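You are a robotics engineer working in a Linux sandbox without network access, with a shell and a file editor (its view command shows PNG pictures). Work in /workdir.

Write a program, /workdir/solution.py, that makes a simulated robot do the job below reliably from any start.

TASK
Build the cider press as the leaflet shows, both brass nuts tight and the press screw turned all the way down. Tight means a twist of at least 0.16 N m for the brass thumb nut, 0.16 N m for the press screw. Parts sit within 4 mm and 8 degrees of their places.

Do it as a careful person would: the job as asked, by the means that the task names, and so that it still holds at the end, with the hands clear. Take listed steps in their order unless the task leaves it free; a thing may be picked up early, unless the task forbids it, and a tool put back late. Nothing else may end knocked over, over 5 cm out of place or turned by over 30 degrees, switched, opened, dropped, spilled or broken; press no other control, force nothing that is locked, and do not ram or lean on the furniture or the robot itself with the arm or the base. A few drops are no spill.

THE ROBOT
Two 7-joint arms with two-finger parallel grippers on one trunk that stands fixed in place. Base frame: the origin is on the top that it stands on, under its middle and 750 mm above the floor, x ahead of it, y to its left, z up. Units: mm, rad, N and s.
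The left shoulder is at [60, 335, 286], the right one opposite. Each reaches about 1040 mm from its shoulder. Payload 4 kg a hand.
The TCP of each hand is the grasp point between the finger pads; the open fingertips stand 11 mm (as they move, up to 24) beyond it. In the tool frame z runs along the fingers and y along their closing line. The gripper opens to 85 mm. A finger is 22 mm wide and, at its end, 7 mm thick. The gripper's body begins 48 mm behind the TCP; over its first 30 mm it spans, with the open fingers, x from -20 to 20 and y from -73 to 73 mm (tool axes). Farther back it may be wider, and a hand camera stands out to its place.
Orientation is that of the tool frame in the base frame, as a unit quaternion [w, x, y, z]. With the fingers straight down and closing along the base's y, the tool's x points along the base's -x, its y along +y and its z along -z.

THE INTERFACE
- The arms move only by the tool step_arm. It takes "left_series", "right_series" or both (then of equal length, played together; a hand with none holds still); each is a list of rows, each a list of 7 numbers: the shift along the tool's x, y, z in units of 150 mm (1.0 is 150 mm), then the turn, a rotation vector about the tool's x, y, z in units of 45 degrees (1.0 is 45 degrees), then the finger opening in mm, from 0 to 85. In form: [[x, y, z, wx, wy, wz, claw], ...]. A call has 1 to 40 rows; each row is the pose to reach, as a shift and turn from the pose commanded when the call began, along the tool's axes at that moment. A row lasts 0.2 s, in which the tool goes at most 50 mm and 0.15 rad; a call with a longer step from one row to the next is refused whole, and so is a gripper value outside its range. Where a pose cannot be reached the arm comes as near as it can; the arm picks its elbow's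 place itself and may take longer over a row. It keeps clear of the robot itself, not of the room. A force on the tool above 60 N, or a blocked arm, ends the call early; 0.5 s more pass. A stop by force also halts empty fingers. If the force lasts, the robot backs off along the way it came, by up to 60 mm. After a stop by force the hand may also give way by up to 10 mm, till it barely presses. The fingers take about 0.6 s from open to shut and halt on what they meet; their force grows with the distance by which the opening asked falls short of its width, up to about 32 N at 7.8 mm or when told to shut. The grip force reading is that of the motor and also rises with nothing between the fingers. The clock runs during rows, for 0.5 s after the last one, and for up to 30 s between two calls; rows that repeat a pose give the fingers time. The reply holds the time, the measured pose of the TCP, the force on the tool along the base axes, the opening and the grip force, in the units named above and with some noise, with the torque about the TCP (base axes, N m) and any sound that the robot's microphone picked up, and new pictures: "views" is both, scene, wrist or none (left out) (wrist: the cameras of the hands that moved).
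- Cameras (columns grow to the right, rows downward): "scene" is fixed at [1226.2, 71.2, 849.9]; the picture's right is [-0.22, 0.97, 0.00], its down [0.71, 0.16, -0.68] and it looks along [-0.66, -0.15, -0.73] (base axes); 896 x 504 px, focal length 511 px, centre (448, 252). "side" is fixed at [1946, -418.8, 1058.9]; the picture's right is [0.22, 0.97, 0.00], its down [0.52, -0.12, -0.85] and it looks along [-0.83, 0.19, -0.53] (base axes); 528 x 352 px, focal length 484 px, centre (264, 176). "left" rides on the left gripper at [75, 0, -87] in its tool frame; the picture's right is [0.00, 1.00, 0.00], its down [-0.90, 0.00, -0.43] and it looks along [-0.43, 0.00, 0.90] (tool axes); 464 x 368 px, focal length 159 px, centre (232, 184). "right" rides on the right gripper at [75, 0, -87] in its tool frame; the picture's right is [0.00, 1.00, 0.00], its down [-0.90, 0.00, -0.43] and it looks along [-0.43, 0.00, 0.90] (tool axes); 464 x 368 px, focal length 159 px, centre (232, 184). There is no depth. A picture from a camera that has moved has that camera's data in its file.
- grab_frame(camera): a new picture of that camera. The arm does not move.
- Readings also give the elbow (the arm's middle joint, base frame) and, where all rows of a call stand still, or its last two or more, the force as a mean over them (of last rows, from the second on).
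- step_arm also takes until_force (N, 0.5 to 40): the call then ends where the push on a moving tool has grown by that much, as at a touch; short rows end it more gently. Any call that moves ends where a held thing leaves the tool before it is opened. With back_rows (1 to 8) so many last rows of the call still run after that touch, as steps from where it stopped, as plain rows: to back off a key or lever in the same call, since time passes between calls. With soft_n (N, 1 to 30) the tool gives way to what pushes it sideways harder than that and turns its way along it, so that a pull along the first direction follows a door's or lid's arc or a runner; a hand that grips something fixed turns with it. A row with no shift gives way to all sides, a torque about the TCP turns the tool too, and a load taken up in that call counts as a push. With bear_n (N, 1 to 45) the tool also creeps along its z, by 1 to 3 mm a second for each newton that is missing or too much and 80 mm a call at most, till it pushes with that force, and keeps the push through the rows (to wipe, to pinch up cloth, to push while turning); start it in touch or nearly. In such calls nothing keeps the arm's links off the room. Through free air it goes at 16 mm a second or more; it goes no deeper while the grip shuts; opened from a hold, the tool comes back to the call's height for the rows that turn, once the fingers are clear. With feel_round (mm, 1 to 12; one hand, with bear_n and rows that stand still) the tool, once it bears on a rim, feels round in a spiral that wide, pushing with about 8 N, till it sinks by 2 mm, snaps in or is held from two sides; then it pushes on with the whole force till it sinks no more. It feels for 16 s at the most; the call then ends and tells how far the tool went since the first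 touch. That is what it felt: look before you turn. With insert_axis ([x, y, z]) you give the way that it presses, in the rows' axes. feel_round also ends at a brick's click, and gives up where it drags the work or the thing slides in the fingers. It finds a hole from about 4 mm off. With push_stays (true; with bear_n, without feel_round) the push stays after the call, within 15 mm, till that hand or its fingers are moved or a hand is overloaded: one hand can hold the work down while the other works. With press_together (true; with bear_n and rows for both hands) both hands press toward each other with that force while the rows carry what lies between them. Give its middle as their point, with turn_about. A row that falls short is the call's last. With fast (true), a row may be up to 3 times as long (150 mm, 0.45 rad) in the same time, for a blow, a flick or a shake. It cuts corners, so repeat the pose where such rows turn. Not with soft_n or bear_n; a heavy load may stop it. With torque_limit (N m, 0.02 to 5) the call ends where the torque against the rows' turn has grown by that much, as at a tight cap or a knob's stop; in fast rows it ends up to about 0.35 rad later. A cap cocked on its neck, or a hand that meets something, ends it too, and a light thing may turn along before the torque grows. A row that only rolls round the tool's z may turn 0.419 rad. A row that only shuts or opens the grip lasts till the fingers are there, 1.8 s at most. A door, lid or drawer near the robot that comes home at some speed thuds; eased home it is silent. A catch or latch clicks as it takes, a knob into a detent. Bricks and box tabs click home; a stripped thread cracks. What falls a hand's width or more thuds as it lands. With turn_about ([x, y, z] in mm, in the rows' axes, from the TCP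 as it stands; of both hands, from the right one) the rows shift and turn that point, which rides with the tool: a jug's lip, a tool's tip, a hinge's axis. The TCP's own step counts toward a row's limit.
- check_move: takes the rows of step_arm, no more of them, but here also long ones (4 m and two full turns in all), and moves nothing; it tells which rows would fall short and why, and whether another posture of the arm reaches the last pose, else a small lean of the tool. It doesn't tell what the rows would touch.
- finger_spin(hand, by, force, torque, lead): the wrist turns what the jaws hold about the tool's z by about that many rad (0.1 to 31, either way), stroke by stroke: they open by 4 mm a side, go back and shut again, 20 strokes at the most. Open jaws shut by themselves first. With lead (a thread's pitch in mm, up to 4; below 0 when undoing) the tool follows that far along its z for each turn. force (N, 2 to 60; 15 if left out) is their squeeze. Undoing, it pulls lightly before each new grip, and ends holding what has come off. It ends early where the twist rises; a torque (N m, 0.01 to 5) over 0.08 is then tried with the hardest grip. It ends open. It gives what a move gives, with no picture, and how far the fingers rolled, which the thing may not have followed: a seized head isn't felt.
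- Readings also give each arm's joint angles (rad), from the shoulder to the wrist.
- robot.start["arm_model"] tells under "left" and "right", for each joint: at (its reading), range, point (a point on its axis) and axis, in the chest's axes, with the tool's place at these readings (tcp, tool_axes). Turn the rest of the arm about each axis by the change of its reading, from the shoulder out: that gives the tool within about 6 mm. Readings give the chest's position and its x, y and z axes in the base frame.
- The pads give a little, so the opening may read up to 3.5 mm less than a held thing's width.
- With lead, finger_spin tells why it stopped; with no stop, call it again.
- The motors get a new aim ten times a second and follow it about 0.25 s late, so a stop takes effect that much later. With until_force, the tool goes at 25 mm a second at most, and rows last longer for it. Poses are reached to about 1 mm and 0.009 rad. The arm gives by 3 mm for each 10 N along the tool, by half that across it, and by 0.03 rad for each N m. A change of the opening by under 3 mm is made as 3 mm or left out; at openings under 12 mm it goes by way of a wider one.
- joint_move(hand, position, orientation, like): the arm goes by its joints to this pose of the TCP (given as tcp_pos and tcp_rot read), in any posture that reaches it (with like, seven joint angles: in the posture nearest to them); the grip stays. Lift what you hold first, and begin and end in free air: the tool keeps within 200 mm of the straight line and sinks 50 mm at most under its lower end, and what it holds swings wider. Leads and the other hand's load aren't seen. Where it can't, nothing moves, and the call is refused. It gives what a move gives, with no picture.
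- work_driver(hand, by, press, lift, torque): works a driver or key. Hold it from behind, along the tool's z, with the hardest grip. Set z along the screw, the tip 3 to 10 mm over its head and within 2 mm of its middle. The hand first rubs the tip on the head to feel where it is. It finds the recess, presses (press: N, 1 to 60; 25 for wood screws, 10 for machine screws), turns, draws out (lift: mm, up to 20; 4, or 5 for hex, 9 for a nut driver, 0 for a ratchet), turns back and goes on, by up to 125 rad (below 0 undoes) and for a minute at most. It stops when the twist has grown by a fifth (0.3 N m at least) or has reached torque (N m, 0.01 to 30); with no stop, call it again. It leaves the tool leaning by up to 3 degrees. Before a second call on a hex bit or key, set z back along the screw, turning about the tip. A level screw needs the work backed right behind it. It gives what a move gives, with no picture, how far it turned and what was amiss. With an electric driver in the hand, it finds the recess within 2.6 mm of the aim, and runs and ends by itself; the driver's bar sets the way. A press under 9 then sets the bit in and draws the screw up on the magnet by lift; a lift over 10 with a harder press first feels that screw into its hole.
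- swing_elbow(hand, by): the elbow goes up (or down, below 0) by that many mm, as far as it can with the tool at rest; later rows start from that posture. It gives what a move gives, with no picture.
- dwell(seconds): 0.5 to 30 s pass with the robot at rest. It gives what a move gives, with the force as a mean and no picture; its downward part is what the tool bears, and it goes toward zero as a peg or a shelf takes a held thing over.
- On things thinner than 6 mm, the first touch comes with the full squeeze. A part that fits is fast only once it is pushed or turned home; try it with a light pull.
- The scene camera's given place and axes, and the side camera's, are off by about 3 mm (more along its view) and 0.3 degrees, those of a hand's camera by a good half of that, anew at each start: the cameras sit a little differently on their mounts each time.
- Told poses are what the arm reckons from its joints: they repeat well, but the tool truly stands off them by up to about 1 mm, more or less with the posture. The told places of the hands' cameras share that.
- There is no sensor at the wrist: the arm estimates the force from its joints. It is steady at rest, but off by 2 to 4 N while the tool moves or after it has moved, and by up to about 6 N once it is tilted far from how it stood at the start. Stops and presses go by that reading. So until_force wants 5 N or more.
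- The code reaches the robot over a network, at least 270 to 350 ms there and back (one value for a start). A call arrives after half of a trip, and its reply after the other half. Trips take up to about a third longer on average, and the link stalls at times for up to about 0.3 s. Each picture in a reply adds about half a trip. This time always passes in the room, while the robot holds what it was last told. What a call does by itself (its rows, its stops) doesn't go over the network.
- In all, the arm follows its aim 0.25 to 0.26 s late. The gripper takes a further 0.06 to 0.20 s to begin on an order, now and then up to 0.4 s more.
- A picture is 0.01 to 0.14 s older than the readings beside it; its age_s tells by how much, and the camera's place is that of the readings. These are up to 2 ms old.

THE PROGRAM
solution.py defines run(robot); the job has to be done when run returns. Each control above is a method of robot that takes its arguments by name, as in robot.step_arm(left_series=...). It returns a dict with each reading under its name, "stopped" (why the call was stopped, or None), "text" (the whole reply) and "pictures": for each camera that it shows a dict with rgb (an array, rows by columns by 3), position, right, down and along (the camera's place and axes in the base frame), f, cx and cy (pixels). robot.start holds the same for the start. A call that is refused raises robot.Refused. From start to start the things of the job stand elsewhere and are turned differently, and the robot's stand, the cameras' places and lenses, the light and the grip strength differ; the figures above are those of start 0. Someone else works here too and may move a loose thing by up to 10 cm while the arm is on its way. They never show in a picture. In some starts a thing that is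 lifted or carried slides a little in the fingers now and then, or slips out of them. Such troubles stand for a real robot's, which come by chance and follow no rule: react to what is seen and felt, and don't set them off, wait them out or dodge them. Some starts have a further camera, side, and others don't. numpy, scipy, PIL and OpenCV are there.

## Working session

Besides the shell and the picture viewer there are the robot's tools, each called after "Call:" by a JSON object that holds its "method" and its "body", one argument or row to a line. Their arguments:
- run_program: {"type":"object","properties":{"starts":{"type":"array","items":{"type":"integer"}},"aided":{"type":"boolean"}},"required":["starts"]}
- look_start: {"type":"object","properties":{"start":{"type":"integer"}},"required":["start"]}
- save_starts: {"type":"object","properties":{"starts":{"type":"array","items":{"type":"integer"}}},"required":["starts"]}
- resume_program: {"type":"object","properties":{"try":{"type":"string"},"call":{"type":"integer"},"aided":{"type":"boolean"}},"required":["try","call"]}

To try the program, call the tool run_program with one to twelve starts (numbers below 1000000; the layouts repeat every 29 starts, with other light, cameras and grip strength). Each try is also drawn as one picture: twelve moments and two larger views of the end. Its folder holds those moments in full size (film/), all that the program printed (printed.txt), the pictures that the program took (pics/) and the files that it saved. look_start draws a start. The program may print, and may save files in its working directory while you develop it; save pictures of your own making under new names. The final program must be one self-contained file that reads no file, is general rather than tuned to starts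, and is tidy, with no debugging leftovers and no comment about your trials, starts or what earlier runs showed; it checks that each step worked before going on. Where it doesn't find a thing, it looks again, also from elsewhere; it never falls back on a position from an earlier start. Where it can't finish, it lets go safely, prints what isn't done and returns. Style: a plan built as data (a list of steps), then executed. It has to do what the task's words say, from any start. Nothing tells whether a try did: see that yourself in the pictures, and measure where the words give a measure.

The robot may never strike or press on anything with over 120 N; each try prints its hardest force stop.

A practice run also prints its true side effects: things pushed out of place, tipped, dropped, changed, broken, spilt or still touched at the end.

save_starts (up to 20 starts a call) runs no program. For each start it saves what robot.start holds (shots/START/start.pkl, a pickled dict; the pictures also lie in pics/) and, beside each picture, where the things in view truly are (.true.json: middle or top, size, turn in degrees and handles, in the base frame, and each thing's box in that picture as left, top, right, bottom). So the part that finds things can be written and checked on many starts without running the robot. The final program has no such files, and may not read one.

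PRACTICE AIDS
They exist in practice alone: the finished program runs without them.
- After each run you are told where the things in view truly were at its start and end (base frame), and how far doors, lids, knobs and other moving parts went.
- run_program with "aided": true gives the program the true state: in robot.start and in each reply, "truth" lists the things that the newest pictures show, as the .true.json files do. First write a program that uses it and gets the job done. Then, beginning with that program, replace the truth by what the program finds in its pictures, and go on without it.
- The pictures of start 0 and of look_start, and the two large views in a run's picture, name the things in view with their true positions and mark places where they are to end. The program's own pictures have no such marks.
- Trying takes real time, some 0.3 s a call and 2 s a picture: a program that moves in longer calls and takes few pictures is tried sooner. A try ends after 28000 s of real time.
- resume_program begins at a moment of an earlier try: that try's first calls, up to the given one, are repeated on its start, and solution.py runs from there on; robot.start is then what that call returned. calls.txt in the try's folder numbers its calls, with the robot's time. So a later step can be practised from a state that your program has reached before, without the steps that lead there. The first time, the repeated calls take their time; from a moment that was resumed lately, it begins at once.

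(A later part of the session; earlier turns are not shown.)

```bash
cd /workdir; ls tmp; ls tries 2>/dev/null | tail -30
```

```text
a.png
b.png
b0.txt
b1.txt
bore.py
c54.py
cal.txt
cal0.py
cal_left.npy
cal_right.npy
cmp.py
d1.txt
d2.txt
d7a.pkl
d7b.pkl
dry.py
dry2.py
dv.py
e1.py
e2.py
e3.py
e4.py
e5.py
e6.py
e7.py
ed.py
f33.py
f34.py
fk.py
full.txt
ims0.pkl
ims5.pkl
l25.pkl
l25.py
lib0.py
m0.png
m1.png
m2.png
m3.png
m4.png
m54.png
m54.py
meas.py
mem.txt
mkset.py
o0.png
o1.png
o1.txt
o2.png
o2.txt
oak.npz
ortho.py
presses.pkl
presses.py
reg.py
reg2.py
reg2_new.pkl
reg2_old.pkl
reg_new_0.pkl
reg_new_1.pkl
reg_old_0.pkl
reg_old_1.pkl
s1.pkl
s1.txt
s2.pkl
s2.txt
scene.py
show.py
sset.py
stock_016_start10.pkl
stock_017_start29.pkl
stock_017_start33.pkl
stock_017_start35.pkl
stock_017_start38.pkl
stock_017_start41.pkl
stock_017_start42.pkl
stock_017_start46.pkl
stock_017_start48.pkl
stock_017_start52.pkl
stock_017_start55.pkl
t.py
t1.py
t2.py
t3.py
t4.py
t5.py
t6.py
t7.py
t8.py
t_base.py
t_d0.py
t_d1.py
t_d2.py
t_d3.py
t_d4.py
t_d5.py
t_d6.py
t_d7.py
t_dim.py
t_ex.py
t_find.py
t_h.py
t_h2.py
t_hold.py
t_leaf.py
t_map.py
t_ns.py
t_p.py
t_pd.py
t_pd2.py
t_pd3.py
t_pl.py
t_plan.py
t_rack.py
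t_s2.py
t_sc.py
t_stock.py
t_v.py
t_v2.py
true_a.pkl
true_b.pkl
tv.py
ut.py
views.py
```

```bash
cd /workdir && cat src/10_geometry.py src/20_kit.py
```

```text
import contextlib
import copy
import functools
import itertools
from collections import namedtuple

import cv2
import numpy as np
from scipy import ndimage, optimize
from scipy.spatial.transform import Rotation


class Trouble(Exception):
    """A step did not work out. Lost is the part that is in doubt since, as it was last known."""

    def __init__(self, message, lost=None):
        super().__init__(message)
        self.lost = lost


class NoOutlook(Trouble):
    """No hand camera can be brought to see a place."""


# ---------------------------------------------------------------- geometry
# Poses are 4 x 4 matrices; lengths are in mm, angles in rad.

X, Y, Z = np.eye(3)
DEG = np.pi / 180


def frame(axes=None, origin=(0, 0, 0)):
    pose = np.eye(4)
    if axes is not None:
        pose[:3, :3] = axes
    pose[:3, 3] = origin
    return pose


def shift(*offset):
    return frame(None, np.ravel(offset))


def turn(vector):
    return frame(Rotation.from_rotvec(vector).as_matrix())


def spot(point, yaw=0.0):
    return shift(point) @ turn(Z * yaw)


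def twist(values):
    """The pose of a shift and a rotation vector, given as six numbers."""
    return shift(values[:3]) @ turn(values[3:])


def untwist(pose):
    return np.r_[pose[:3, 3], Rotation.from_matrix(pose[:3, :3]).as_rotvec()]


def inverse(pose):
    return frame(pose[:3, :3].T, -pose[:3, :3].T @ pose[:3, 3])


def carry(pose, points):
    return np.asarray(points, float) @ pose[:3, :3].T + pose[:3, 3]


def carry_each(poses, points):
    """The points as each of the poses carries them."""
    return points @ np.swapaxes(poses[..., :3, :3], -1, -2) + poses[..., None, :3, 3]


def unit(vectors):
    return vectors / (np.linalg.norm(vectors, axis=-1, keepdims=True) + 1e-12)


def angle_between(a, b):
    return np.arccos(np.clip((unit(a) * unit(b)).sum(-1), -1, 1))


def swing(a, b):
    """The shortest turn that takes direction a to direction b."""
    return turn(unit(np.cross(a, b)) * angle_between(a, b))


def heading(vector):
    return np.arctan2(vector[1], vector[0])


def all_round(count):
    return np.arange(count) * 2 * np.pi / count


def circle(radius, angles, z=0.0):
    angles = np.asarray(angles, float)
    return np.stack([radius * np.cos(angles), radius * np.sin(angles), np.full_like(angles, z)], -1)


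def pointing_down(yaw):
    """Fingers straight down, the camera's side of the hand toward yaw."""
    return turn(Z * yaw) @ turn(X * np.pi)


def spaced(low, high, step):
    """The middles of even pieces of about this size."""
    count = max(1, int(round((high - low) / step)))
    return low + (np.arange(count) + 0.5) * (high - low) / count


def plane_grid(xs, ys):
    return np.stack(np.meshgrid(xs, ys, [0.0], indexing="ij"), -1)[:, :, 0]


def slab_span(start, way, low, high):
    """Where rays enter and leave the layer between two values of a coordinate."""
    way = np.where(np.abs(way) < 1e-9, 1e-9, way)
    a, b = (low - start) / way, (high - start) / way
    return np.minimum(a, b), np.maximum(a, b)


class Block:
    """A box along the axes of its owner."""

    def __init__(self, x, y, z):
        self.low, self.high = np.sort(np.array([x, y, z], float)).T
        self.middle, self.half = (self.low + self.high) / 2, (self.high - self.low) / 2

    def within(self, other, gap):
        return np.all(np.abs(self.middle - other.middle) < self.half + other.half + gap)

    def distance(self, points):
        out = np.abs(points - self.middle) - self.half
        return np.linalg.norm(np.maximum(out, 0), axis=-1) + np.minimum(out.max(-1), 0)

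    def hides(self, points, eye, margin):
        enter, leave = slab_span(points, eye - points, self.low - margin, self.high + margin)
        return np.maximum(enter.max(1), 0) < np.minimum(leave.min(1), 1)

    def edges(self, eye, step):
        """Points on the edges, and the edges' directions there."""
        for axis in range(3):
            run = spaced(self.low[axis], self.high[axis], step)
            for corner in itertools.product((-1, 1), repeat=2):
                points = np.tile(self.middle + np.insert(corner, axis, 0) * self.half, (len(run), 1))
                points[:, axis] = run
                yield points, np.tile(np.eye(3)[axis], (len(run), 1))

    def skin(self, step):
        ticks = [np.linspace(a, b, int((b - a) / step) + 2) for a, b in zip(self.low, self.high)]
        points = np.stack(np.meshgrid(*ticks), -1).reshape(-1, 3)
        return points[self.distance(points) > -1e-6]


class Round(Block):
    """A cylinder along the z axis of its owner, bored through if bore is given."""

    def __init__(self, radius, z, at=(0, 0), bore=0.0):
        super().__init__((at[0] - radius, at[0] + radius), (at[1] - radius, at[1] + radius), z)
        self.radius, self.bore, self.z = radius, bore, z
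        self.foot = np.array([at[0], at[1], 0.0])

    def distance(self, points):
        local = points - self.foot
        out = np.hypot(local[..., 0], local[..., 1])
        side = np.maximum(out - self.radius, self.bore - out) if self.bore else out - self.radius
        end = np.maximum(self.z[0] - local[..., 2], local[..., 2] - self.z[1])
        return np.hypot(np.maximum(side, 0), np.maximum(end, 0)) + np.minimum(np.maximum(side, end), 0)

    def hides(self, points, eye, margin):
        start, way = points - self.foot, eye - points
        square = (way[:, :2] ** 2).sum(1) + 1e-9
        nearest = -(start[:, :2] * way[:, :2]).sum(1) / square
        miss = (start[:, :2] ** 2).sum(1) - nearest ** 2 * square
        outer, inner = (np.sqrt(np.maximum(r ** 2 - miss, 0) / square)
                        for r in (self.radius + margin, max(self.bore - margin, 0) if self.bore else 0))
        enter, leave = slab_span(start[:, 2], way[:, 2], self.z[0] - margin, self.z[1] + margin)
        enter = np.maximum(np.maximum(enter, nearest - outer), 0)
        leave = np.minimum(np.minimum(leave, nearest + outer), 1)
        return (enter < leave) & ((enter < nearest - inner) | (leave > nearest + inner))

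    def edges(self, eye, step):
        """Points on the rims and on the two outlines seen from the eye, and the directions there."""
        for radius, z in itertools.product(filter(None, (self.radius, self.bore)), self.z):
            angles = spaced(0, 2 * np.pi, min(step / radius, 0.5))
            yield self.foot + circle(radius, angles, z), circle(1, angles + np.pi / 2)
        toward = eye - self.foot
        if np.hypot(*toward[:2]) > self.radius:
            run = spaced(*self.z, step)[:, None] * Z
            for side in (-1, 1):
                angle = heading(toward) + side * np.arccos(self.radius / np.hypot(*toward[:2]))
                yield self.foot + circle(self.radius, angle) + run, np.tile(Z, (len(run), 1))

    def skin(self, step):
        heights = np.linspace(*self.z, int((self.z[1] - self.z[0]) / step) + 2)
        rings = [(self.radius, z) for z in heights]
        rings += itertools.product(spaced(self.bore, self.radius, step), self.z)
        return self.foot + np.concatenate([circle(r, spaced(0, 2 * np.pi, min(step / r, 1)), z) for r, z in rings])


def distance_to(solids, points):
    return np.min([solid.distance(points) for solid in solids], 0)


def hidden_by(solids, points, eye, margin):
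    return np.any([solid.hides(points, eye, margin) for solid in solids], 0)


def bounds_of(solids):
    return Block(*zip(np.min([solid.low for solid in solids], 0), np.max([solid.high for solid in solids], 0)))


def skin_of(solids, step):
    return np.concatenate([solid.skin(step) for solid in solids])


# ---------------------------------------------------------------- the hand

CAMERA_PLACE = np.array([75.0, 0.0, -87.0])
PAD_HALF_WIDTH, PAD_THICKNESS = 11.0, 13.5
WRIST_SOLIDS = [Round(40, (-150, -92)), Round(46, (-330, -150)), Block((-58, -30), (-19, 19), (-119, -82)),
                Block((38, 101), (-21, 21), (-122, -79)), Block((35, 72), (-46, 46), (-180, -148))]


def fingertip(width):
    """How far the fingertips stand beyond the TCP at this opening."""
    return np.sqrt(57.15 ** 2 - (width / 2 - 6) ** 2) - 33.0


def finger_solids(width):
    gap, tip, span = width / 2, fingertip(width), 65 + 8 * width / 85
    solids = [Block((-19.5, 19.5), (-span, span), (-95, -46))]
    for side in (-1, 1):
        pad = (side * gap, side * (gap + PAD_THICKNESS))
        solids += [Block((-PAD_HALF_WIDTH, PAD_HALF_WIDTH), pad, (tip - 38, tip)),
                   Block((-14.5, 14.5), (side * gap, side * (gap + 31)), (tip - 52, tip - 36)),
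                   Block((-19.5, 19.5), (side * 0.8 * gap, side * min(span, gap + 42)), (-47, tip - 50))]
    return solids


@functools.lru_cache
def hand_skin(width):
    """Points on the hand, each with the room to keep round it as a fourth number."""
    wrist, fingers = skin_of(WRIST_SOLIDS, 13), skin_of(finger_solids(width), 5.5)
    return np.r_[np.insert(wrist, 3, 5.0, 1), np.insert(fingers, 3, 0.0, 1)]


# ---------------------------------------------------------------- the kit
# The press's frame lies on the table under the middle of the sieve plate, with x through
# the two posts and the spout toward -y. A loose part's frame lies in the middle of its foot.

BOARD_TOP, SIEVE_TOP, HOOP_SEAT, BEAM_SEAT, POST_TOP = 9.0, 42.0, 92.0, 151.0, 181.0
SLOT_ANGLES = all_round(12) + 15 * DEG
SLOT_RADIUS, SLOT_FLOOR = 53.0, 27.0
SIEVE_HOLES = np.concatenate([circle(radius, SLOT_ANGLES, SIEVE_TOP) for radius in (18, 34)])
POST_PLACES = ((-86.0, 0.0), (86.0, 0.0))
STAND_PLACE = (-165.0, -70.0)
RACK_COLUMNS = (-239, -281, -323, -365)
RACK_PLACES = [shift(x, y, BOARD_TOP) for x in RACK_COLUMNS for y in (-80, -20, 40)]

BOARD = Block((-400, 400), (-156, 134), (-50, BOARD_TOP))
TRAY = [Block((-110, 110), (-42, 42), (9, 29)), Block((-76, 76), (-76, 76), (9, 29)),
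        Block((-14, 14), (-100, -76), (9, 29)), Round(67, (9, SIEVE_TOP))]
TRAY += [Round(36, (9, 29), at) for at in itertools.product((-74, 74), (-41, 41))]
POSTS = [Round(radius, z, at) for at in POST_PLACES
         for radius, z in ((8, (22, HOOP_SEAT)), (6, (HOOP_SEAT, BEAM_SEAT)), (4, (BEAM_SEAT, POST_TOP)))]
STAND = [Round(15.5, (9, 36), STAND_PLACE, bore=6.75)]
RAILS = [Block((x + 5.5 * side, x + 11 * side), (-110, 70), (9, 22)) for x in RACK_COLUMNS for side in (-1, 1)]

OVER_RACK = Block((-385, -210), (-115, 75), (-50, 200))
BARE_BOARD = plane_grid(np.arange(-390, 391, 15), np.arange(-145, 126, 15)).reshape(-1, 3) + BOARD_TOP * Z
BARE_BOARD = BARE_BOARD[distance_to(TRAY + RAILS, BARE_BOARD) > 12]

# The fingers come down the z axis of a hold's pose and shut along its y. They touch on a line of half length
# span, or as far to its sides as girth, and their tips go past its middle by depth. Cost tells how much worse
# than the best hold it is.
Hold = namedtuple("Hold", "pose span depth width cost girth", defaults=(0.0,))
PITH_DEPTH = 2.3


class Kind:
    """A sort of thing. Core is the height of its bulk. Twins are the turns that leave it the same, fits those in
    which its seat takes it. Lies are the tilts, each with a spin about its own axis (degrees), that it may rest in;
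    at the last tilt it is laid on its side. Contrast is the share of its edges that can stand out in a picture."""

    def __init__(self, name, colour, solids, core=0.0, twins=(np.eye(4),), holds=(), lies=((0, 0),), fits=None,
                 contrast=1.0):
        self.name, self.colour, self.solids, self.holds, self.contrast = name, colour, solids, holds, contrast
        self.core, self.twins, self.fits = core * Z, np.array(twins), np.array(fits or twins)
        self.bounds = bounds_of(solids)
        self.size = np.linalg.norm(self.bounds.half)
        self.skin = skin_of(solids, 6)
        outward = [distance_to(solids, self.skin + axis) - distance_to(solids, self.skin - axis) for axis in (X, Y, Z)]
        self.pith = self.skin - PITH_DEPTH * np.clip(np.transpose(outward), -1, 1)
        poses = [turn(Y * tilt * DEG) @ turn(Z * spin * DEG) @ shift(-self.core) for tilt, spin in lies]
        self.attitudes = [attitude for pose in poses for attitude in self.facing_all_ways(pose, 22)]
        self.on_side = [shift(0, 0, -carry(pose, self.skin)[:, 2].min()) @ pose
                        for pose, (tilt, _) in zip(poses, lies) if tilt == lies[-1][0]]

    def facing_all_ways(self, pose, girth=1000):
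        """The pose in a dozen turns about the vertical for each girth of its reach, less those that look the same."""
        reach = np.linalg.norm(carry(pose, self.skin)[:, :2], axis=1).max()
        poses = []
        for yaw in all_round(12 * int(np.ceil(reach / girth))):
            turned = turn(Z * yaw) @ pose
            if all(np.abs(turned @ self.twins - other).max((1, 2)).min() > 0.01 for other in poses):
                poses.append(turned)
        return poses


def spun(count, flip_height=None):
    """Even turns about z; with flip_height, the same again upside down."""
    flips = [np.eye(4)] + ([shift(0, 0, flip_height) @ turn(X * np.pi)] if flip_height else [])
    return [flip @ turn(Z * angle) for flip in flips for angle in all_round(count)]


DISC_LIES = [(tilt, 0) for tilt in (180, 0, 15, 30, 45, 60, 90)]
FACE_ON, OVER = turn(-X * 90 * DEG), turn(X * np.pi)
STAVE = Kind("stave", "oak", [Block((-5, 5), (-11, 11), (0, 88))], 44, spun(2, 88),
             [Hold(spot(78 * Z, 90 * DEG), 9, 12, 10, 0), Hold(spot(79 * Z), 8, 9, 22, 0.3)]
             + [Hold(spot(z * Z, yaw), 3, 14, width, 1 + (80 - z) / 50, 3)
                for z in (44, 60, 72, 81) for yaw, width in ((90 * DEG, 10), (0, 22))],
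             [(0, 0), (90, 0), (90, 90)])
HOOP = Kind("hoop", "dark",
            [Round(66, (0, 16), bore=61)] + [Round(13.25, (0, 16), at, bore=6.45) for at in POST_PLACES]
            + [Block((63 * side, 76 * side), (-7.75, 7.75), (0, 16)) for side in (-1, 1)], 8, spun(2, 16),
            [Hold(spot(circle(63.5, angle, 8), angle + side * 90 * DEG), 7, 5, 6, abs(angle - 90 * DEG) / 3)
             for angle in np.arange(45, 136, 15) * DEG for side in (-1, 1)])
PLUNGER = Kind("plunger", "oak", [Round(45, (0, 12.5)), Round(15, (12.5, 78)), Round(6.5, (78, 88))], 12, spun(24),
               [Hold(spot(68 * Z), 9, 11, 30, 0), Hold(spot(48 * Z), 9, 11, 30, 0.5)], [(0, 0), (10, 0), (111, 0)],
               contrast=0.72)
CAP = Kind("cap", "warm", [Round(16, (0, 10), bore=7.3), Round(16, (10, 16))], 8, spun(24),
           [Hold(spot(8 * Z), 7, 5.5, 32, 0), Hold(spot(8 * Z) @ OVER, 7, 5.5, 32, 0.2),
            Hold(spot(8 * Z) @ FACE_ON, 4, 5, 16, 1)], DISC_LIES)
BEAM = Kind("beam", "red",
            [Round(17, (0, 18), bore=7.75)] + [Round(12.75, (0, 14), at, bore=4.25) for at in POST_PLACES]
            + [Block((12 * side, 80 * side), (-10.75, 10.75), (0, 14)) for side in (-1, 1)], 9, spun(2),
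            [Hold(spot(9 * Z), 8, 6.5, 34, 0)] + [Hold(spot((31, 0, 7), yaw), 6, 4.5, 21.5, 0.5) for yaw in (0, np.pi)])
NUT = Kind("nut", "warm", [Round(15, (4.5, 15.5), bore=4), Round(8, (0, 4.5), bore=4)], 10, spun(24),
           [Hold(spot(10 * Z), 5, 6.5, 28.5, 0), Hold(spot(10 * Z) @ OVER, 5, 4, 28.5, 0.2),
            Hold(spot(7.75 * Z) @ FACE_ON, 4, 5, 15.5, 1)], DISC_LIES)
SCREW = Kind("screw", "dark",
             [Round(21, (46, 64))] + [Round(8, (46, 64), at[:2]) for at in circle(19, all_round(6))]
             + [Round(9.5, (32, 46)), Round(5, (0, 32))], 53, spun(6),
             [Hold(spot(55 * Z), 8, 9, 49, 0), Hold(spot(55 * Z, 90 * DEG), 8, 9, 54.5, 0.1)]
             + [Hold(shift(0, 19, 55) @ FACE_ON @ turn(Z * yaw), 4, 5, 18, 0.7) for yaw in (0, np.pi)],
             [(0, 0), (180, 0), (110, 30), (68, 30), (90, 30)], spun(24))

BASE = Kind("base", "red", TRAY + POSTS)
RACK = Kind("rack", None, RAILS + STAND)
LEAFLET_LEAN = turn(-X * 29.5 * DEG)
LEAFLET = Kind("leaflet", "pale", [Block((-210, 210), (0, 2), (0, 302))])
BACKDROP = Kind("backdrop", None, [Block((-450, 450), (0, 60), (0, 302))])
```

```bash
cd /workdir && cat src/30_vision.py src/50_bench.py
```

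```text
# ---------------------------------------------------------------- seeing

def ramp(values, low, high):
    return np.clip((values - low) / (high - low), 0, 1)


def in_sight(points, eye, screens):
    """Which of the points none of these things hides from the eye."""
    free = np.ones(len(points), bool)
    for screen in screens:
        into = inverse(screen.pose)
        local, local_eye = carry(into, points), carry(into, eye)
        behind = free & screen.kind.bounds.hides(local, local_eye, 0.5)
        if behind.any():
            free[behind] = ~hidden_by(screen.kind.solids, local[behind], local_eye, 0.5)
    return free


class View:
    """A picture with its camera. Press is the pose of the press, as far as it is known,
    and hand the pose and opening of the gripper that the camera rides on."""

    def __init__(self, picture, press=None, hand=None, mount=np.eye(4)):
        axes = np.array([picture[name] for name in ("right", "down", "along")]).T
        self.told = frame(Rotation.from_matrix(axes).as_matrix(), picture["position"])
        self.pose = self.told @ mount
        self.focal, self.middle = picture["f"], np.array([picture["cx"], picture["cy"]]) - 0.5
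        self.rgb = np.asarray(picture["rgb"], np.uint8)
        self.press, self.hand = press, hand
        self.layers = {}

    @property
    def eye(self):
        return self.pose[:3, 3]

    def project(self, points, pose=None):
        local = carry(inverse(self.pose if pose is None else pose), points)
        return self.middle + self.focal * local[..., :2] / np.maximum(local[..., 2:], 1)

    def mm_per_pixel(self, point):
        return max((point - self.eye) @ self.pose[:3, 2], 20) / self.focal

    def coarser(self, point, mm_per_pixel):
        """The same view with pixels at least this large at the point."""
        shrink = min(1.0, self.mm_per_pixel(point) / mm_per_pixel)
        small = copy.copy(self)
        small.rgb = cv2.resize(self.rgb, None, fx=shrink, fy=shrink, interpolation=cv2.INTER_AREA)
        small.focal, small.middle, small.layers = self.focal * shrink, (self.middle + 0.5) * shrink - 0.5, {}
        return small

    def sees(self, points, screens=()):
        """Which points are in the picture, and hidden neither by the hand nor by one of these things."""
        pixels = self.project(points)
        seen = np.all((pixels > 2) & (pixels < np.array(self.rgb.shape[1::-1]) - 3), -1)
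        if self.hand:
            into = inverse(self.hand[0])
            seen[seen] = ~hidden_by(finger_solids(self.hand[1]), carry(into, points[seen]), carry(into, self.eye), 1.0)
        seen[seen] = in_sight(points[seen], self.eye, screens)
        return seen

    def layer(self, name):
        if name not in self.layers:
            self.layers[name] = np.asarray(LAYERS[name](self), np.float32)
        return self.layers[name]

    def sample(self, name, pixels):
        flat = np.asarray(pixels, np.float32).reshape(-1, 2)
        image = self.layer(name)
        grid = np.resize(flat, (len(flat) // 1024 + 1, 1024, 2))
        values = cv2.remap(image, grid, None, cv2.INTER_LINEAR)
        return values.reshape((-1,) + image.shape[2:])[:len(flat)].reshape(pixels.shape[:-1] + image.shape[2:])


def smooth_layer(view):
    return cv2.GaussianBlur(view.rgb.astype(np.float32), (0, 0), 0.6)


def red_layer(view):
    r, g, b = cv2.split(view.layer("smooth"))
    return ramp((r - g - 1.5 * np.maximum(g - b, 0)) / (r + 30), 0.05, 0.25)


def dark_layer(view):
    r, g, b = cv2.split(view.layer("smooth"))
    return ramp(np.maximum(r, g), 115, 50) * ramp((r - b) / (r + 40), 0.35, 0.2)


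def warm_layer(view):
    r, g, b = cv2.split(view.layer("smooth"))
    return ramp((r - b) / (r + 15), 0.3, 0.65) * (1 - view.layer("red"))


def oak_layer(view):
    """Oak is redder for its brightness than the pine board in the same picture."""
    board = carry(view.press, BARE_BOARD)
    pine = view.sample("smooth", view.project(board[view.sees(board)]))
    if len(pine) < 20:
        return view.layer("warm")
    pine = np.median(pine[pine[:, 1] >= np.median(pine[:, 1])], 0)
    r, g, b = cv2.split(view.layer("smooth") / (pine + 1))
    return ramp(3.5 * r - 4.4 * g + b, 0.18, 0.3) * ramp(b / (r + 0.05), 1.2, 1.0) * (1 - view.layer("red"))


def pale_layer(view):
    return np.log(np.maximum(view.layer("smooth")[..., 2], 50) / 50)


def grain_layer(view):
    """The direction of edges as a doubled angle, of unit length where they are clear."""
    across, down = (cv2.Scharr(view.layer("smooth"), -1, *order, scale=1 / 32) for order in ((1, 0), (0, 1)))
    xx, yy, xy = (across ** 2).sum(-1), (down ** 2).sum(-1), (across * down).sum(-1)
    floor = 5 + 0.03 * view.layer("smooth").max(-1)
    return np.dstack([xx - yy, 2 * xy]) / (xx + yy + floor ** 2)[..., None]


LAYERS = {"smooth": smooth_layer, "red": red_layer, "dark": dark_layer, "warm": warm_layer, "oak": oak_layer,
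          "pale": pale_layer, "grain": grain_layer}


def find_sieve_holes(view, press, reach):
    """Which of the sieve's holes are seen, and at which pixels; they may be off by reach (mm)."""
    scale = view.mm_per_pixel(carry(press, SIEVE_TOP * Z))
    size = max(0.9, 1.2 / scale)
    spots = ndimage.gaussian_laplace(np.log(view.rgb.mean(-1) + 20), size) * size ** 2
    view.layers["spots"] = np.clip(spots, -0.05, 0.05).astype(np.float32)
    ticks = np.arange(-reach, reach + 0.1, 0.75)
    offsets = np.stack(np.meshgrid(ticks, ticks, [0.0]), -1).reshape(-1, 1, 3)
    trials = np.concatenate([carry(press, carry(turn(Z * yaw), SIEVE_HOLES) + offsets)
                             for yaw in np.arange(-reach, reach + 0.1, 1.5) * 0.7 * DEG])
    holes = trials[view.sample("spots", view.project(trials)).sum(1).argmax()]
    seen, found = [], []
    for index in np.flatnonzero(view.sees(holes)):
        column, row = np.round(view.project(holes[index])).astype(int)
        down, across = np.unravel_index(spots[row - 1:row + 2, column - 1:column + 2].argmax(), (3, 3))
        around = spots[row + down - 2:row + down + 1, column + across - 2:column + across + 1]
        if around.shape == (3, 3) and around[1, 1] >= max(around.max(), 0.012):
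            seen.append(index)
            found.append([column + across - 1 + peak_offset(*around[1]), row + down - 1 + peak_offset(*around[:, 1])])
    return np.array(seen, int), np.reshape(found, (-1, 2))


def peak_offset(before, at, after):
    return np.clip((after - before) / 2 / np.maximum(2 * at - before - after, 1e-9), -1, 1)


def fit_sieve(views, press, mount, reach, mount_play=1e-3):
    """The press's pose and the camera's error on its mount, from the sieve's holes; None if too few fit."""
    sightings = [(view, *find_sieve_holes(view, press, reach)) for view in views]
    sightings = [sighting for sighting in sightings if len(sighting[1]) >= 10]
    if len(sightings) < 0.7 * len(views):
        return None

    def poses(values):
        return press @ shift(*values[:2], 0) @ turn(Z * values[2]), mount @ twist(values[3:])

    def misses(values):
        new_press, new_mount = poses(values)
        pixels = [view.project(carry(new_press, SIEVE_HOLES[seen]), view.told @ new_mount) - found
                  for view, seen, found in sightings]
        return np.r_[np.concatenate(pixels).ravel(), values[3:] / mount_play / np.repeat([4.0, 0.008], 3)]

    fit = optimize.least_squares(misses, np.zeros(9), loss="soft_l1", f_scale=0.25, x_scale="jac")
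    return poses(fit.x) if np.percentile(np.abs(fit.fun), 75) < 0.45 else None


Outline = namedtuple("Outline", "points normals inward")


def contour(kind, eye, step):
    """The edges of a part that the eye sees, all in the part's frame: points, directions, and the side
    on which the part lies (1 to the right as the eye sees it, -1 to the left, 0 on both)."""
    edges = [map(np.concatenate, zip(*solid.edges(eye, step))) for solid in kind.solids]
    points, ways = map(np.concatenate, zip(*edges))
    sight = unit(eye - points)
    keep = np.sum([solid.distance(points) < 0.05 for solid in kind.solids], 0) == 1
    keep &= np.abs((sight * ways).sum(1)) < 0.97
    keep[keep] = ~hidden_by(kind.solids, points[keep], eye, -0.2)
    points, ways, right = points[keep], ways[keep], unit(np.cross(ways, sight)[keep])
    beside = np.r_[points + 1.2 * right, points - 1.2 * right]
    covered = hidden_by(kind.solids, eye + 3 * (beside - eye), eye, 0).reshape(2, -1).astype(int)
    return points, ways, covered[0] - covered[1]


def edge_pixels(view, poses, points, ways):
    """Where the points of edges show in the picture, and the normals to the right of the edges there."""
    pixels, ahead = (view.project(carry_each(poses, along)) for along in (points, points + 0.1 * ways))
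    return pixels, unit(ahead - pixels)[..., ::-1] * (-1, 1)


def outline(kind, pose, view, screens=()):
    """The edges that the view should show."""
    step = max(2.0, 2.2 * view.mm_per_pixel(carry(pose, kind.bounds.middle)))
    points, ways, inward = contour(kind, carry(inverse(pose), view.eye), step)
    seen = view.sees(carry(pose, points), screens)
    return Outline(points[seen], edge_pixels(view, pose, points[seen], ways[seen])[1], inward[seen])


def edge_clarity(view, pixels, normals, inward, colour):
    """How clearly edges with these normals show at these pixels."""
    doubled = np.stack([normals[..., 0] ** 2 - normals[..., 1] ** 2, 2 * normals[..., 0] * normals[..., 1]], -1)
    along = np.maximum((view.sample("grain", pixels) * doubled).sum(-1), 0)
    inside, outside = (view.sample(colour, pixels + side * inward[..., None] * normals) for side in (1.5, -1.5))
    return along * np.where(inward, ramp(inside - outside, -0.6, 0.3), 0.5)


@functools.cache
def sketches(kind):
    """Directions all round a part, and its contour from each: equally many points of one end, of the other end
    and of its sides."""
    heights = spaced(-1, 1, 0.01)
    sights = circle(1, 2.39996 * np.arange(len(heights))) * np.sqrt(1 - heights ** 2)[:, None] + np.outer(heights, Z)
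    axis, contours = kind.bounds.half.argmax(), []
    for sight in sights:
        points, ways, inward = contour(kind, kind.core + 220 * sight, 2.0)
        end = np.sign(points - kind.core)[:, axis] * (np.abs(ways[:, axis]) < 0.7)
        groups = [np.flatnonzero((end == which) | (which not in end)) for which in (-1, 1, 0)]
        chosen = np.concatenate([group[spaced(0, len(group), len(group) / 30).astype(int)] for group in groups])
        contours.append((points[chosen], ways[chosen], inward[chosen]))
    return sights, *map(np.array, zip(*contours))


def likeness(kind, poses, views, stride=1):
    """For each of the poses, how clearly the views show both ends and the sides of the part, in its colour."""
    sights, points, ways, inward = sketches(kind)
    shares = np.full((len(poses), 3), 0.03)
    for view, first in itertools.product(views, range(0, len(poses), 2000)):
        some = poses[first:first + 2000]
        toward = np.einsum("ni,nij->nj", view.eye - carry_each(some, kind.core[None])[:, 0], some[:, :3, :3])
        sketch = (toward @ sights.T).argmax(1), slice(stride // 2, None, stride)
        pixels, normals = edge_pixels(view, some, points[sketch], ways[sketch])
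        colour = view.sample(kind.colour, pixels + 1.5 * inward[sketch][..., None] * normals)
        clarity = edge_clarity(view, pixels, normals, inward[sketch], kind.colour) * (0.2 + 0.8 * colour)
        shares[first:first + 2000] += clarity.reshape(len(some), 3, -1).mean(-1) / len(views)
    return np.cbrt(shares.prod(1))


def match_edges(view, pixels, edges, colour, reach):
    """How far along each normal the best edge lies, and how clear it is."""
    steps = np.arange(-reach - 0.5, reach + 0.6, 0.5)
    track = pixels[:, None] + steps[:, None] * edges.normals[:, None]
    ahead, behind = (view.sample("smooth", track + side * edges.normals[:, None]) for side in (0.7, -0.7))
    strength = np.linalg.norm(ahead - behind, axis=-1)
    clear = edge_clarity(view, track, edges.normals[:, None], edges.inward[:, None], colour)
    peak = (strength[:, 1:-1] >= strength[:, :-2]) & (strength[:, 1:-1] >= strength[:, 2:])
    merit = peak * (clear * np.sqrt(strength) * np.exp(-0.8 * (steps / reach) ** 2))[:, 1:-1]
    rows, best = np.arange(len(pixels)), merit.argmax(1) + 1
    offsets = steps[best] + 0.5 * peak_offset(*(strength[rows, best + k] for k in (-1, 0, 1)))
    return offsets, clear[rows, best] * (merit.max(1) > 0)


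Fit = namedtuple("Fit", "kind pose support")
REACHES = (4, 3, 2, 1.5, 1.5)


def best_of(fits):
    return max(fits, key=lambda fit: fit.support)


def refine(kind, pose, views, play, screens=(), pivot=None, reaches=REACHES):
    """Moves the part's model until its edges lie on those of the pictures. Play is how far it may be off
    along and about the axes of the pivot. Support is the share of its edges that are then borne out."""
    pivot = spot(carry(pose, kind.core), heading(pose[:3, 0])) if pivot is None else pivot
    hung, moved, support = inverse(pivot) @ pose, np.zeros(6), 0.0
    firmness = np.diag(np.r_[1 / np.square(play), 1 / 0.3 ** 2])
    for reach in reaches:
        slopes, offsets, clears = [], [], []
        for view in views:
            edges = outline(kind, pose, view, screens)
            if len(edges.points) < 6:
                continue
            points = carry(pose, edges.points)
            pixels = view.project(points)
            offset, clear = match_edges(view, pixels, edges, kind.colour, reach)
            pull = np.stack([((view.project(points + 0.01 * axis) - pixels) * edges.normals).sum(1) / 0.01
                             for axis in pivot[:3, :3].T], 1)
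            slopes.append(np.c_[pull, np.cross(carry(inverse(pivot), points) - moved[:3], pull), edges.inward])
            offsets.append(offset)
            clears.append(clear)
        if not slopes:
            return Fit(kind, pose, 0.0)
        slopes, offsets, clears = map(np.concatenate, (slopes, offsets, clears))
        step = np.zeros(7)
        for tolerance in np.geomspace(reach, 0.25 * reach, 5):
            weights = clears / (1 + ((offsets - slopes @ step) / tolerance) ** 2) ** 2
            step = np.linalg.solve(slopes.T * weights @ slopes + firmness,
                                   slopes.T * weights @ offsets - firmness @ np.r_[moved, 0])
        moved = moved + step[:6]
        pose = pivot @ twist(moved) @ hung
        support = ramp(clears, 0.05, 0.4) @ np.exp(-((offsets - slopes @ step) / 0.7) ** 2) / (len(clears) + 15)
    return Fit(kind, pose, support / kind.contrast)


# ---------------------------------------------------------------- the bench

class Thing:
    def __init__(self, kind, pose):
        self.kind, self.pose = kind, pose

    @property
    def middle(self):
        return carry(self.pose, self.kind.bounds.middle)

    @property
    def core(self):
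        return carry(self.pose, self.kind.core)

    @property
    def top(self):
        return np.r_[self.core[:2], carry(self.pose, self.kind.skin)[:, 2].max()]


class Bench:
    """What is known to stand where."""

    def __init__(self):
        self.press = None
        self.leaflet = None
        self.cloth = None
        self.loose = []
        self.seated = []
        self.lost = []

    def obstacles(self):
        """Each thing with the doubt about its place. Until the leaflet is found, all behind the board is shut."""
        leaflet = self.leaflet or Thing(BACKDROP, self.press @ shift(0, BOARD.high[1] + 15, 0) @ LEAFLET_LEAN)
        fixed = [Thing(BASE, self.press), Thing(RACK, self.press)] + self.seated
        loose = self.loose + [self.cloth] * bool(self.cloth)
        return [(thing, 0.0) for thing in fixed] + [(thing, 2.5) for thing in loose] + [(leaflet, 6.0)]

    def imagine(self, thing, pose):
        """The loose thing and the bench as they would be with the thing at this pose."""
        moved, after = Thing(thing.kind, pose), copy.copy(self)
        after.loose = [moved if other is thing else other for other in self.loose]
        return moved, after

    @contextlib.contextmanager
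    def presume_seated(self, thing):
        """Counts the part as seated, and as lost if there is trouble."""
        self.seated.append(thing)
        try:
            yield thing
        except Trouble:
            self.lost.append(self.seated.pop())
            raise

    def above_ground(self, points):
        """The distance of points from the table and the board."""
        return np.minimum(points[..., 2], BOARD.distance(carry(inverse(self.press), points)))

    def room(self, body, ignore=None, enough=20.0):
        """The least distance between the body's points and anything on the bench."""
        body = body[body[:, 2] - body[:, 3] < 300]
        return self.room_beside(body, ignore, np.min(self.above_ground(body[:, :3]) - body[:, 3], initial=enough))

    def room_beside(self, body, ignore, least):
        """The same as room, the ground left out."""
        points, keep = body[:, :3], body[:, 3]
        for thing, doubt in self.obstacles():
            radius = thing.kind.size + doubt + max(least, 0)
            near = np.square(points - thing.middle).sum(1) < np.square(radius + keep)
            if thing is not ignore and near.any():
                local = carry(inverse(thing.pose), points[near])
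                least = min(least, (distance_to(thing.kind.solids, local) - keep[near]).min() - doubt)
        return least

    def relief(self, middle, step, half, ignore):
        """The heights of all that stands round the middle, on a grid along the axes of that pose."""
        ticks = np.arange(-half, half + 1) * step
        ground = carry(middle, plane_grid(ticks, ticks))
        heights = np.where(self.above_ground(ground + 5 * Z) < 0, BOARD_TOP, 0).astype(np.float32)
        skins = [carry(thing.pose, thing.kind.skin) for thing in self.screens(ignore)]
        points = carry(inverse(middle), np.concatenate(skins))
        cells = np.round(points[:, :2] / step).astype(int) + half
        inside = np.all((cells >= 0) & (cells <= 2 * half), 1)
        np.maximum.at(heights, tuple(cells[inside].T), points[inside, 2])
        return ndimage.grey_closing(heights, size=(int(7 / step) + 1,) * 2)

    def doubt_of(self, kind, points):
        """How much of its credit a sighting loses at these points: the shadows in the rack look like brass."""
        return 0.3 * (kind.colour == "warm") * (OVER_RACK.distance(carry(inverse(self.press), points)) < 0)

    def rack_place(self, kind, pose):
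        """The pose squared up between the rack's rails, if it is that of a stave standing there; else None."""
        local = inverse(self.press) @ pose
        x, y, z = max(carry(local, [0 * Z, 2 * kind.core]), key=lambda end: end[2])
        column = min(RACK_COLUMNS, key=lambda column: abs(column - x))
        if kind is STAVE and abs(x - column) < 8 and -110 < y < 70 and 88 < z < 114 and abs(local[2, 2]) > 0.95:
            return self.press @ shift(column, y, BOARD_TOP)
        return None

    def screens(self, ignore=None):
        """What may stand between a camera and a part."""
        return [thing for thing, _ in self.obstacles() if thing is not ignore and thing.kind is not BACKDROP]
```

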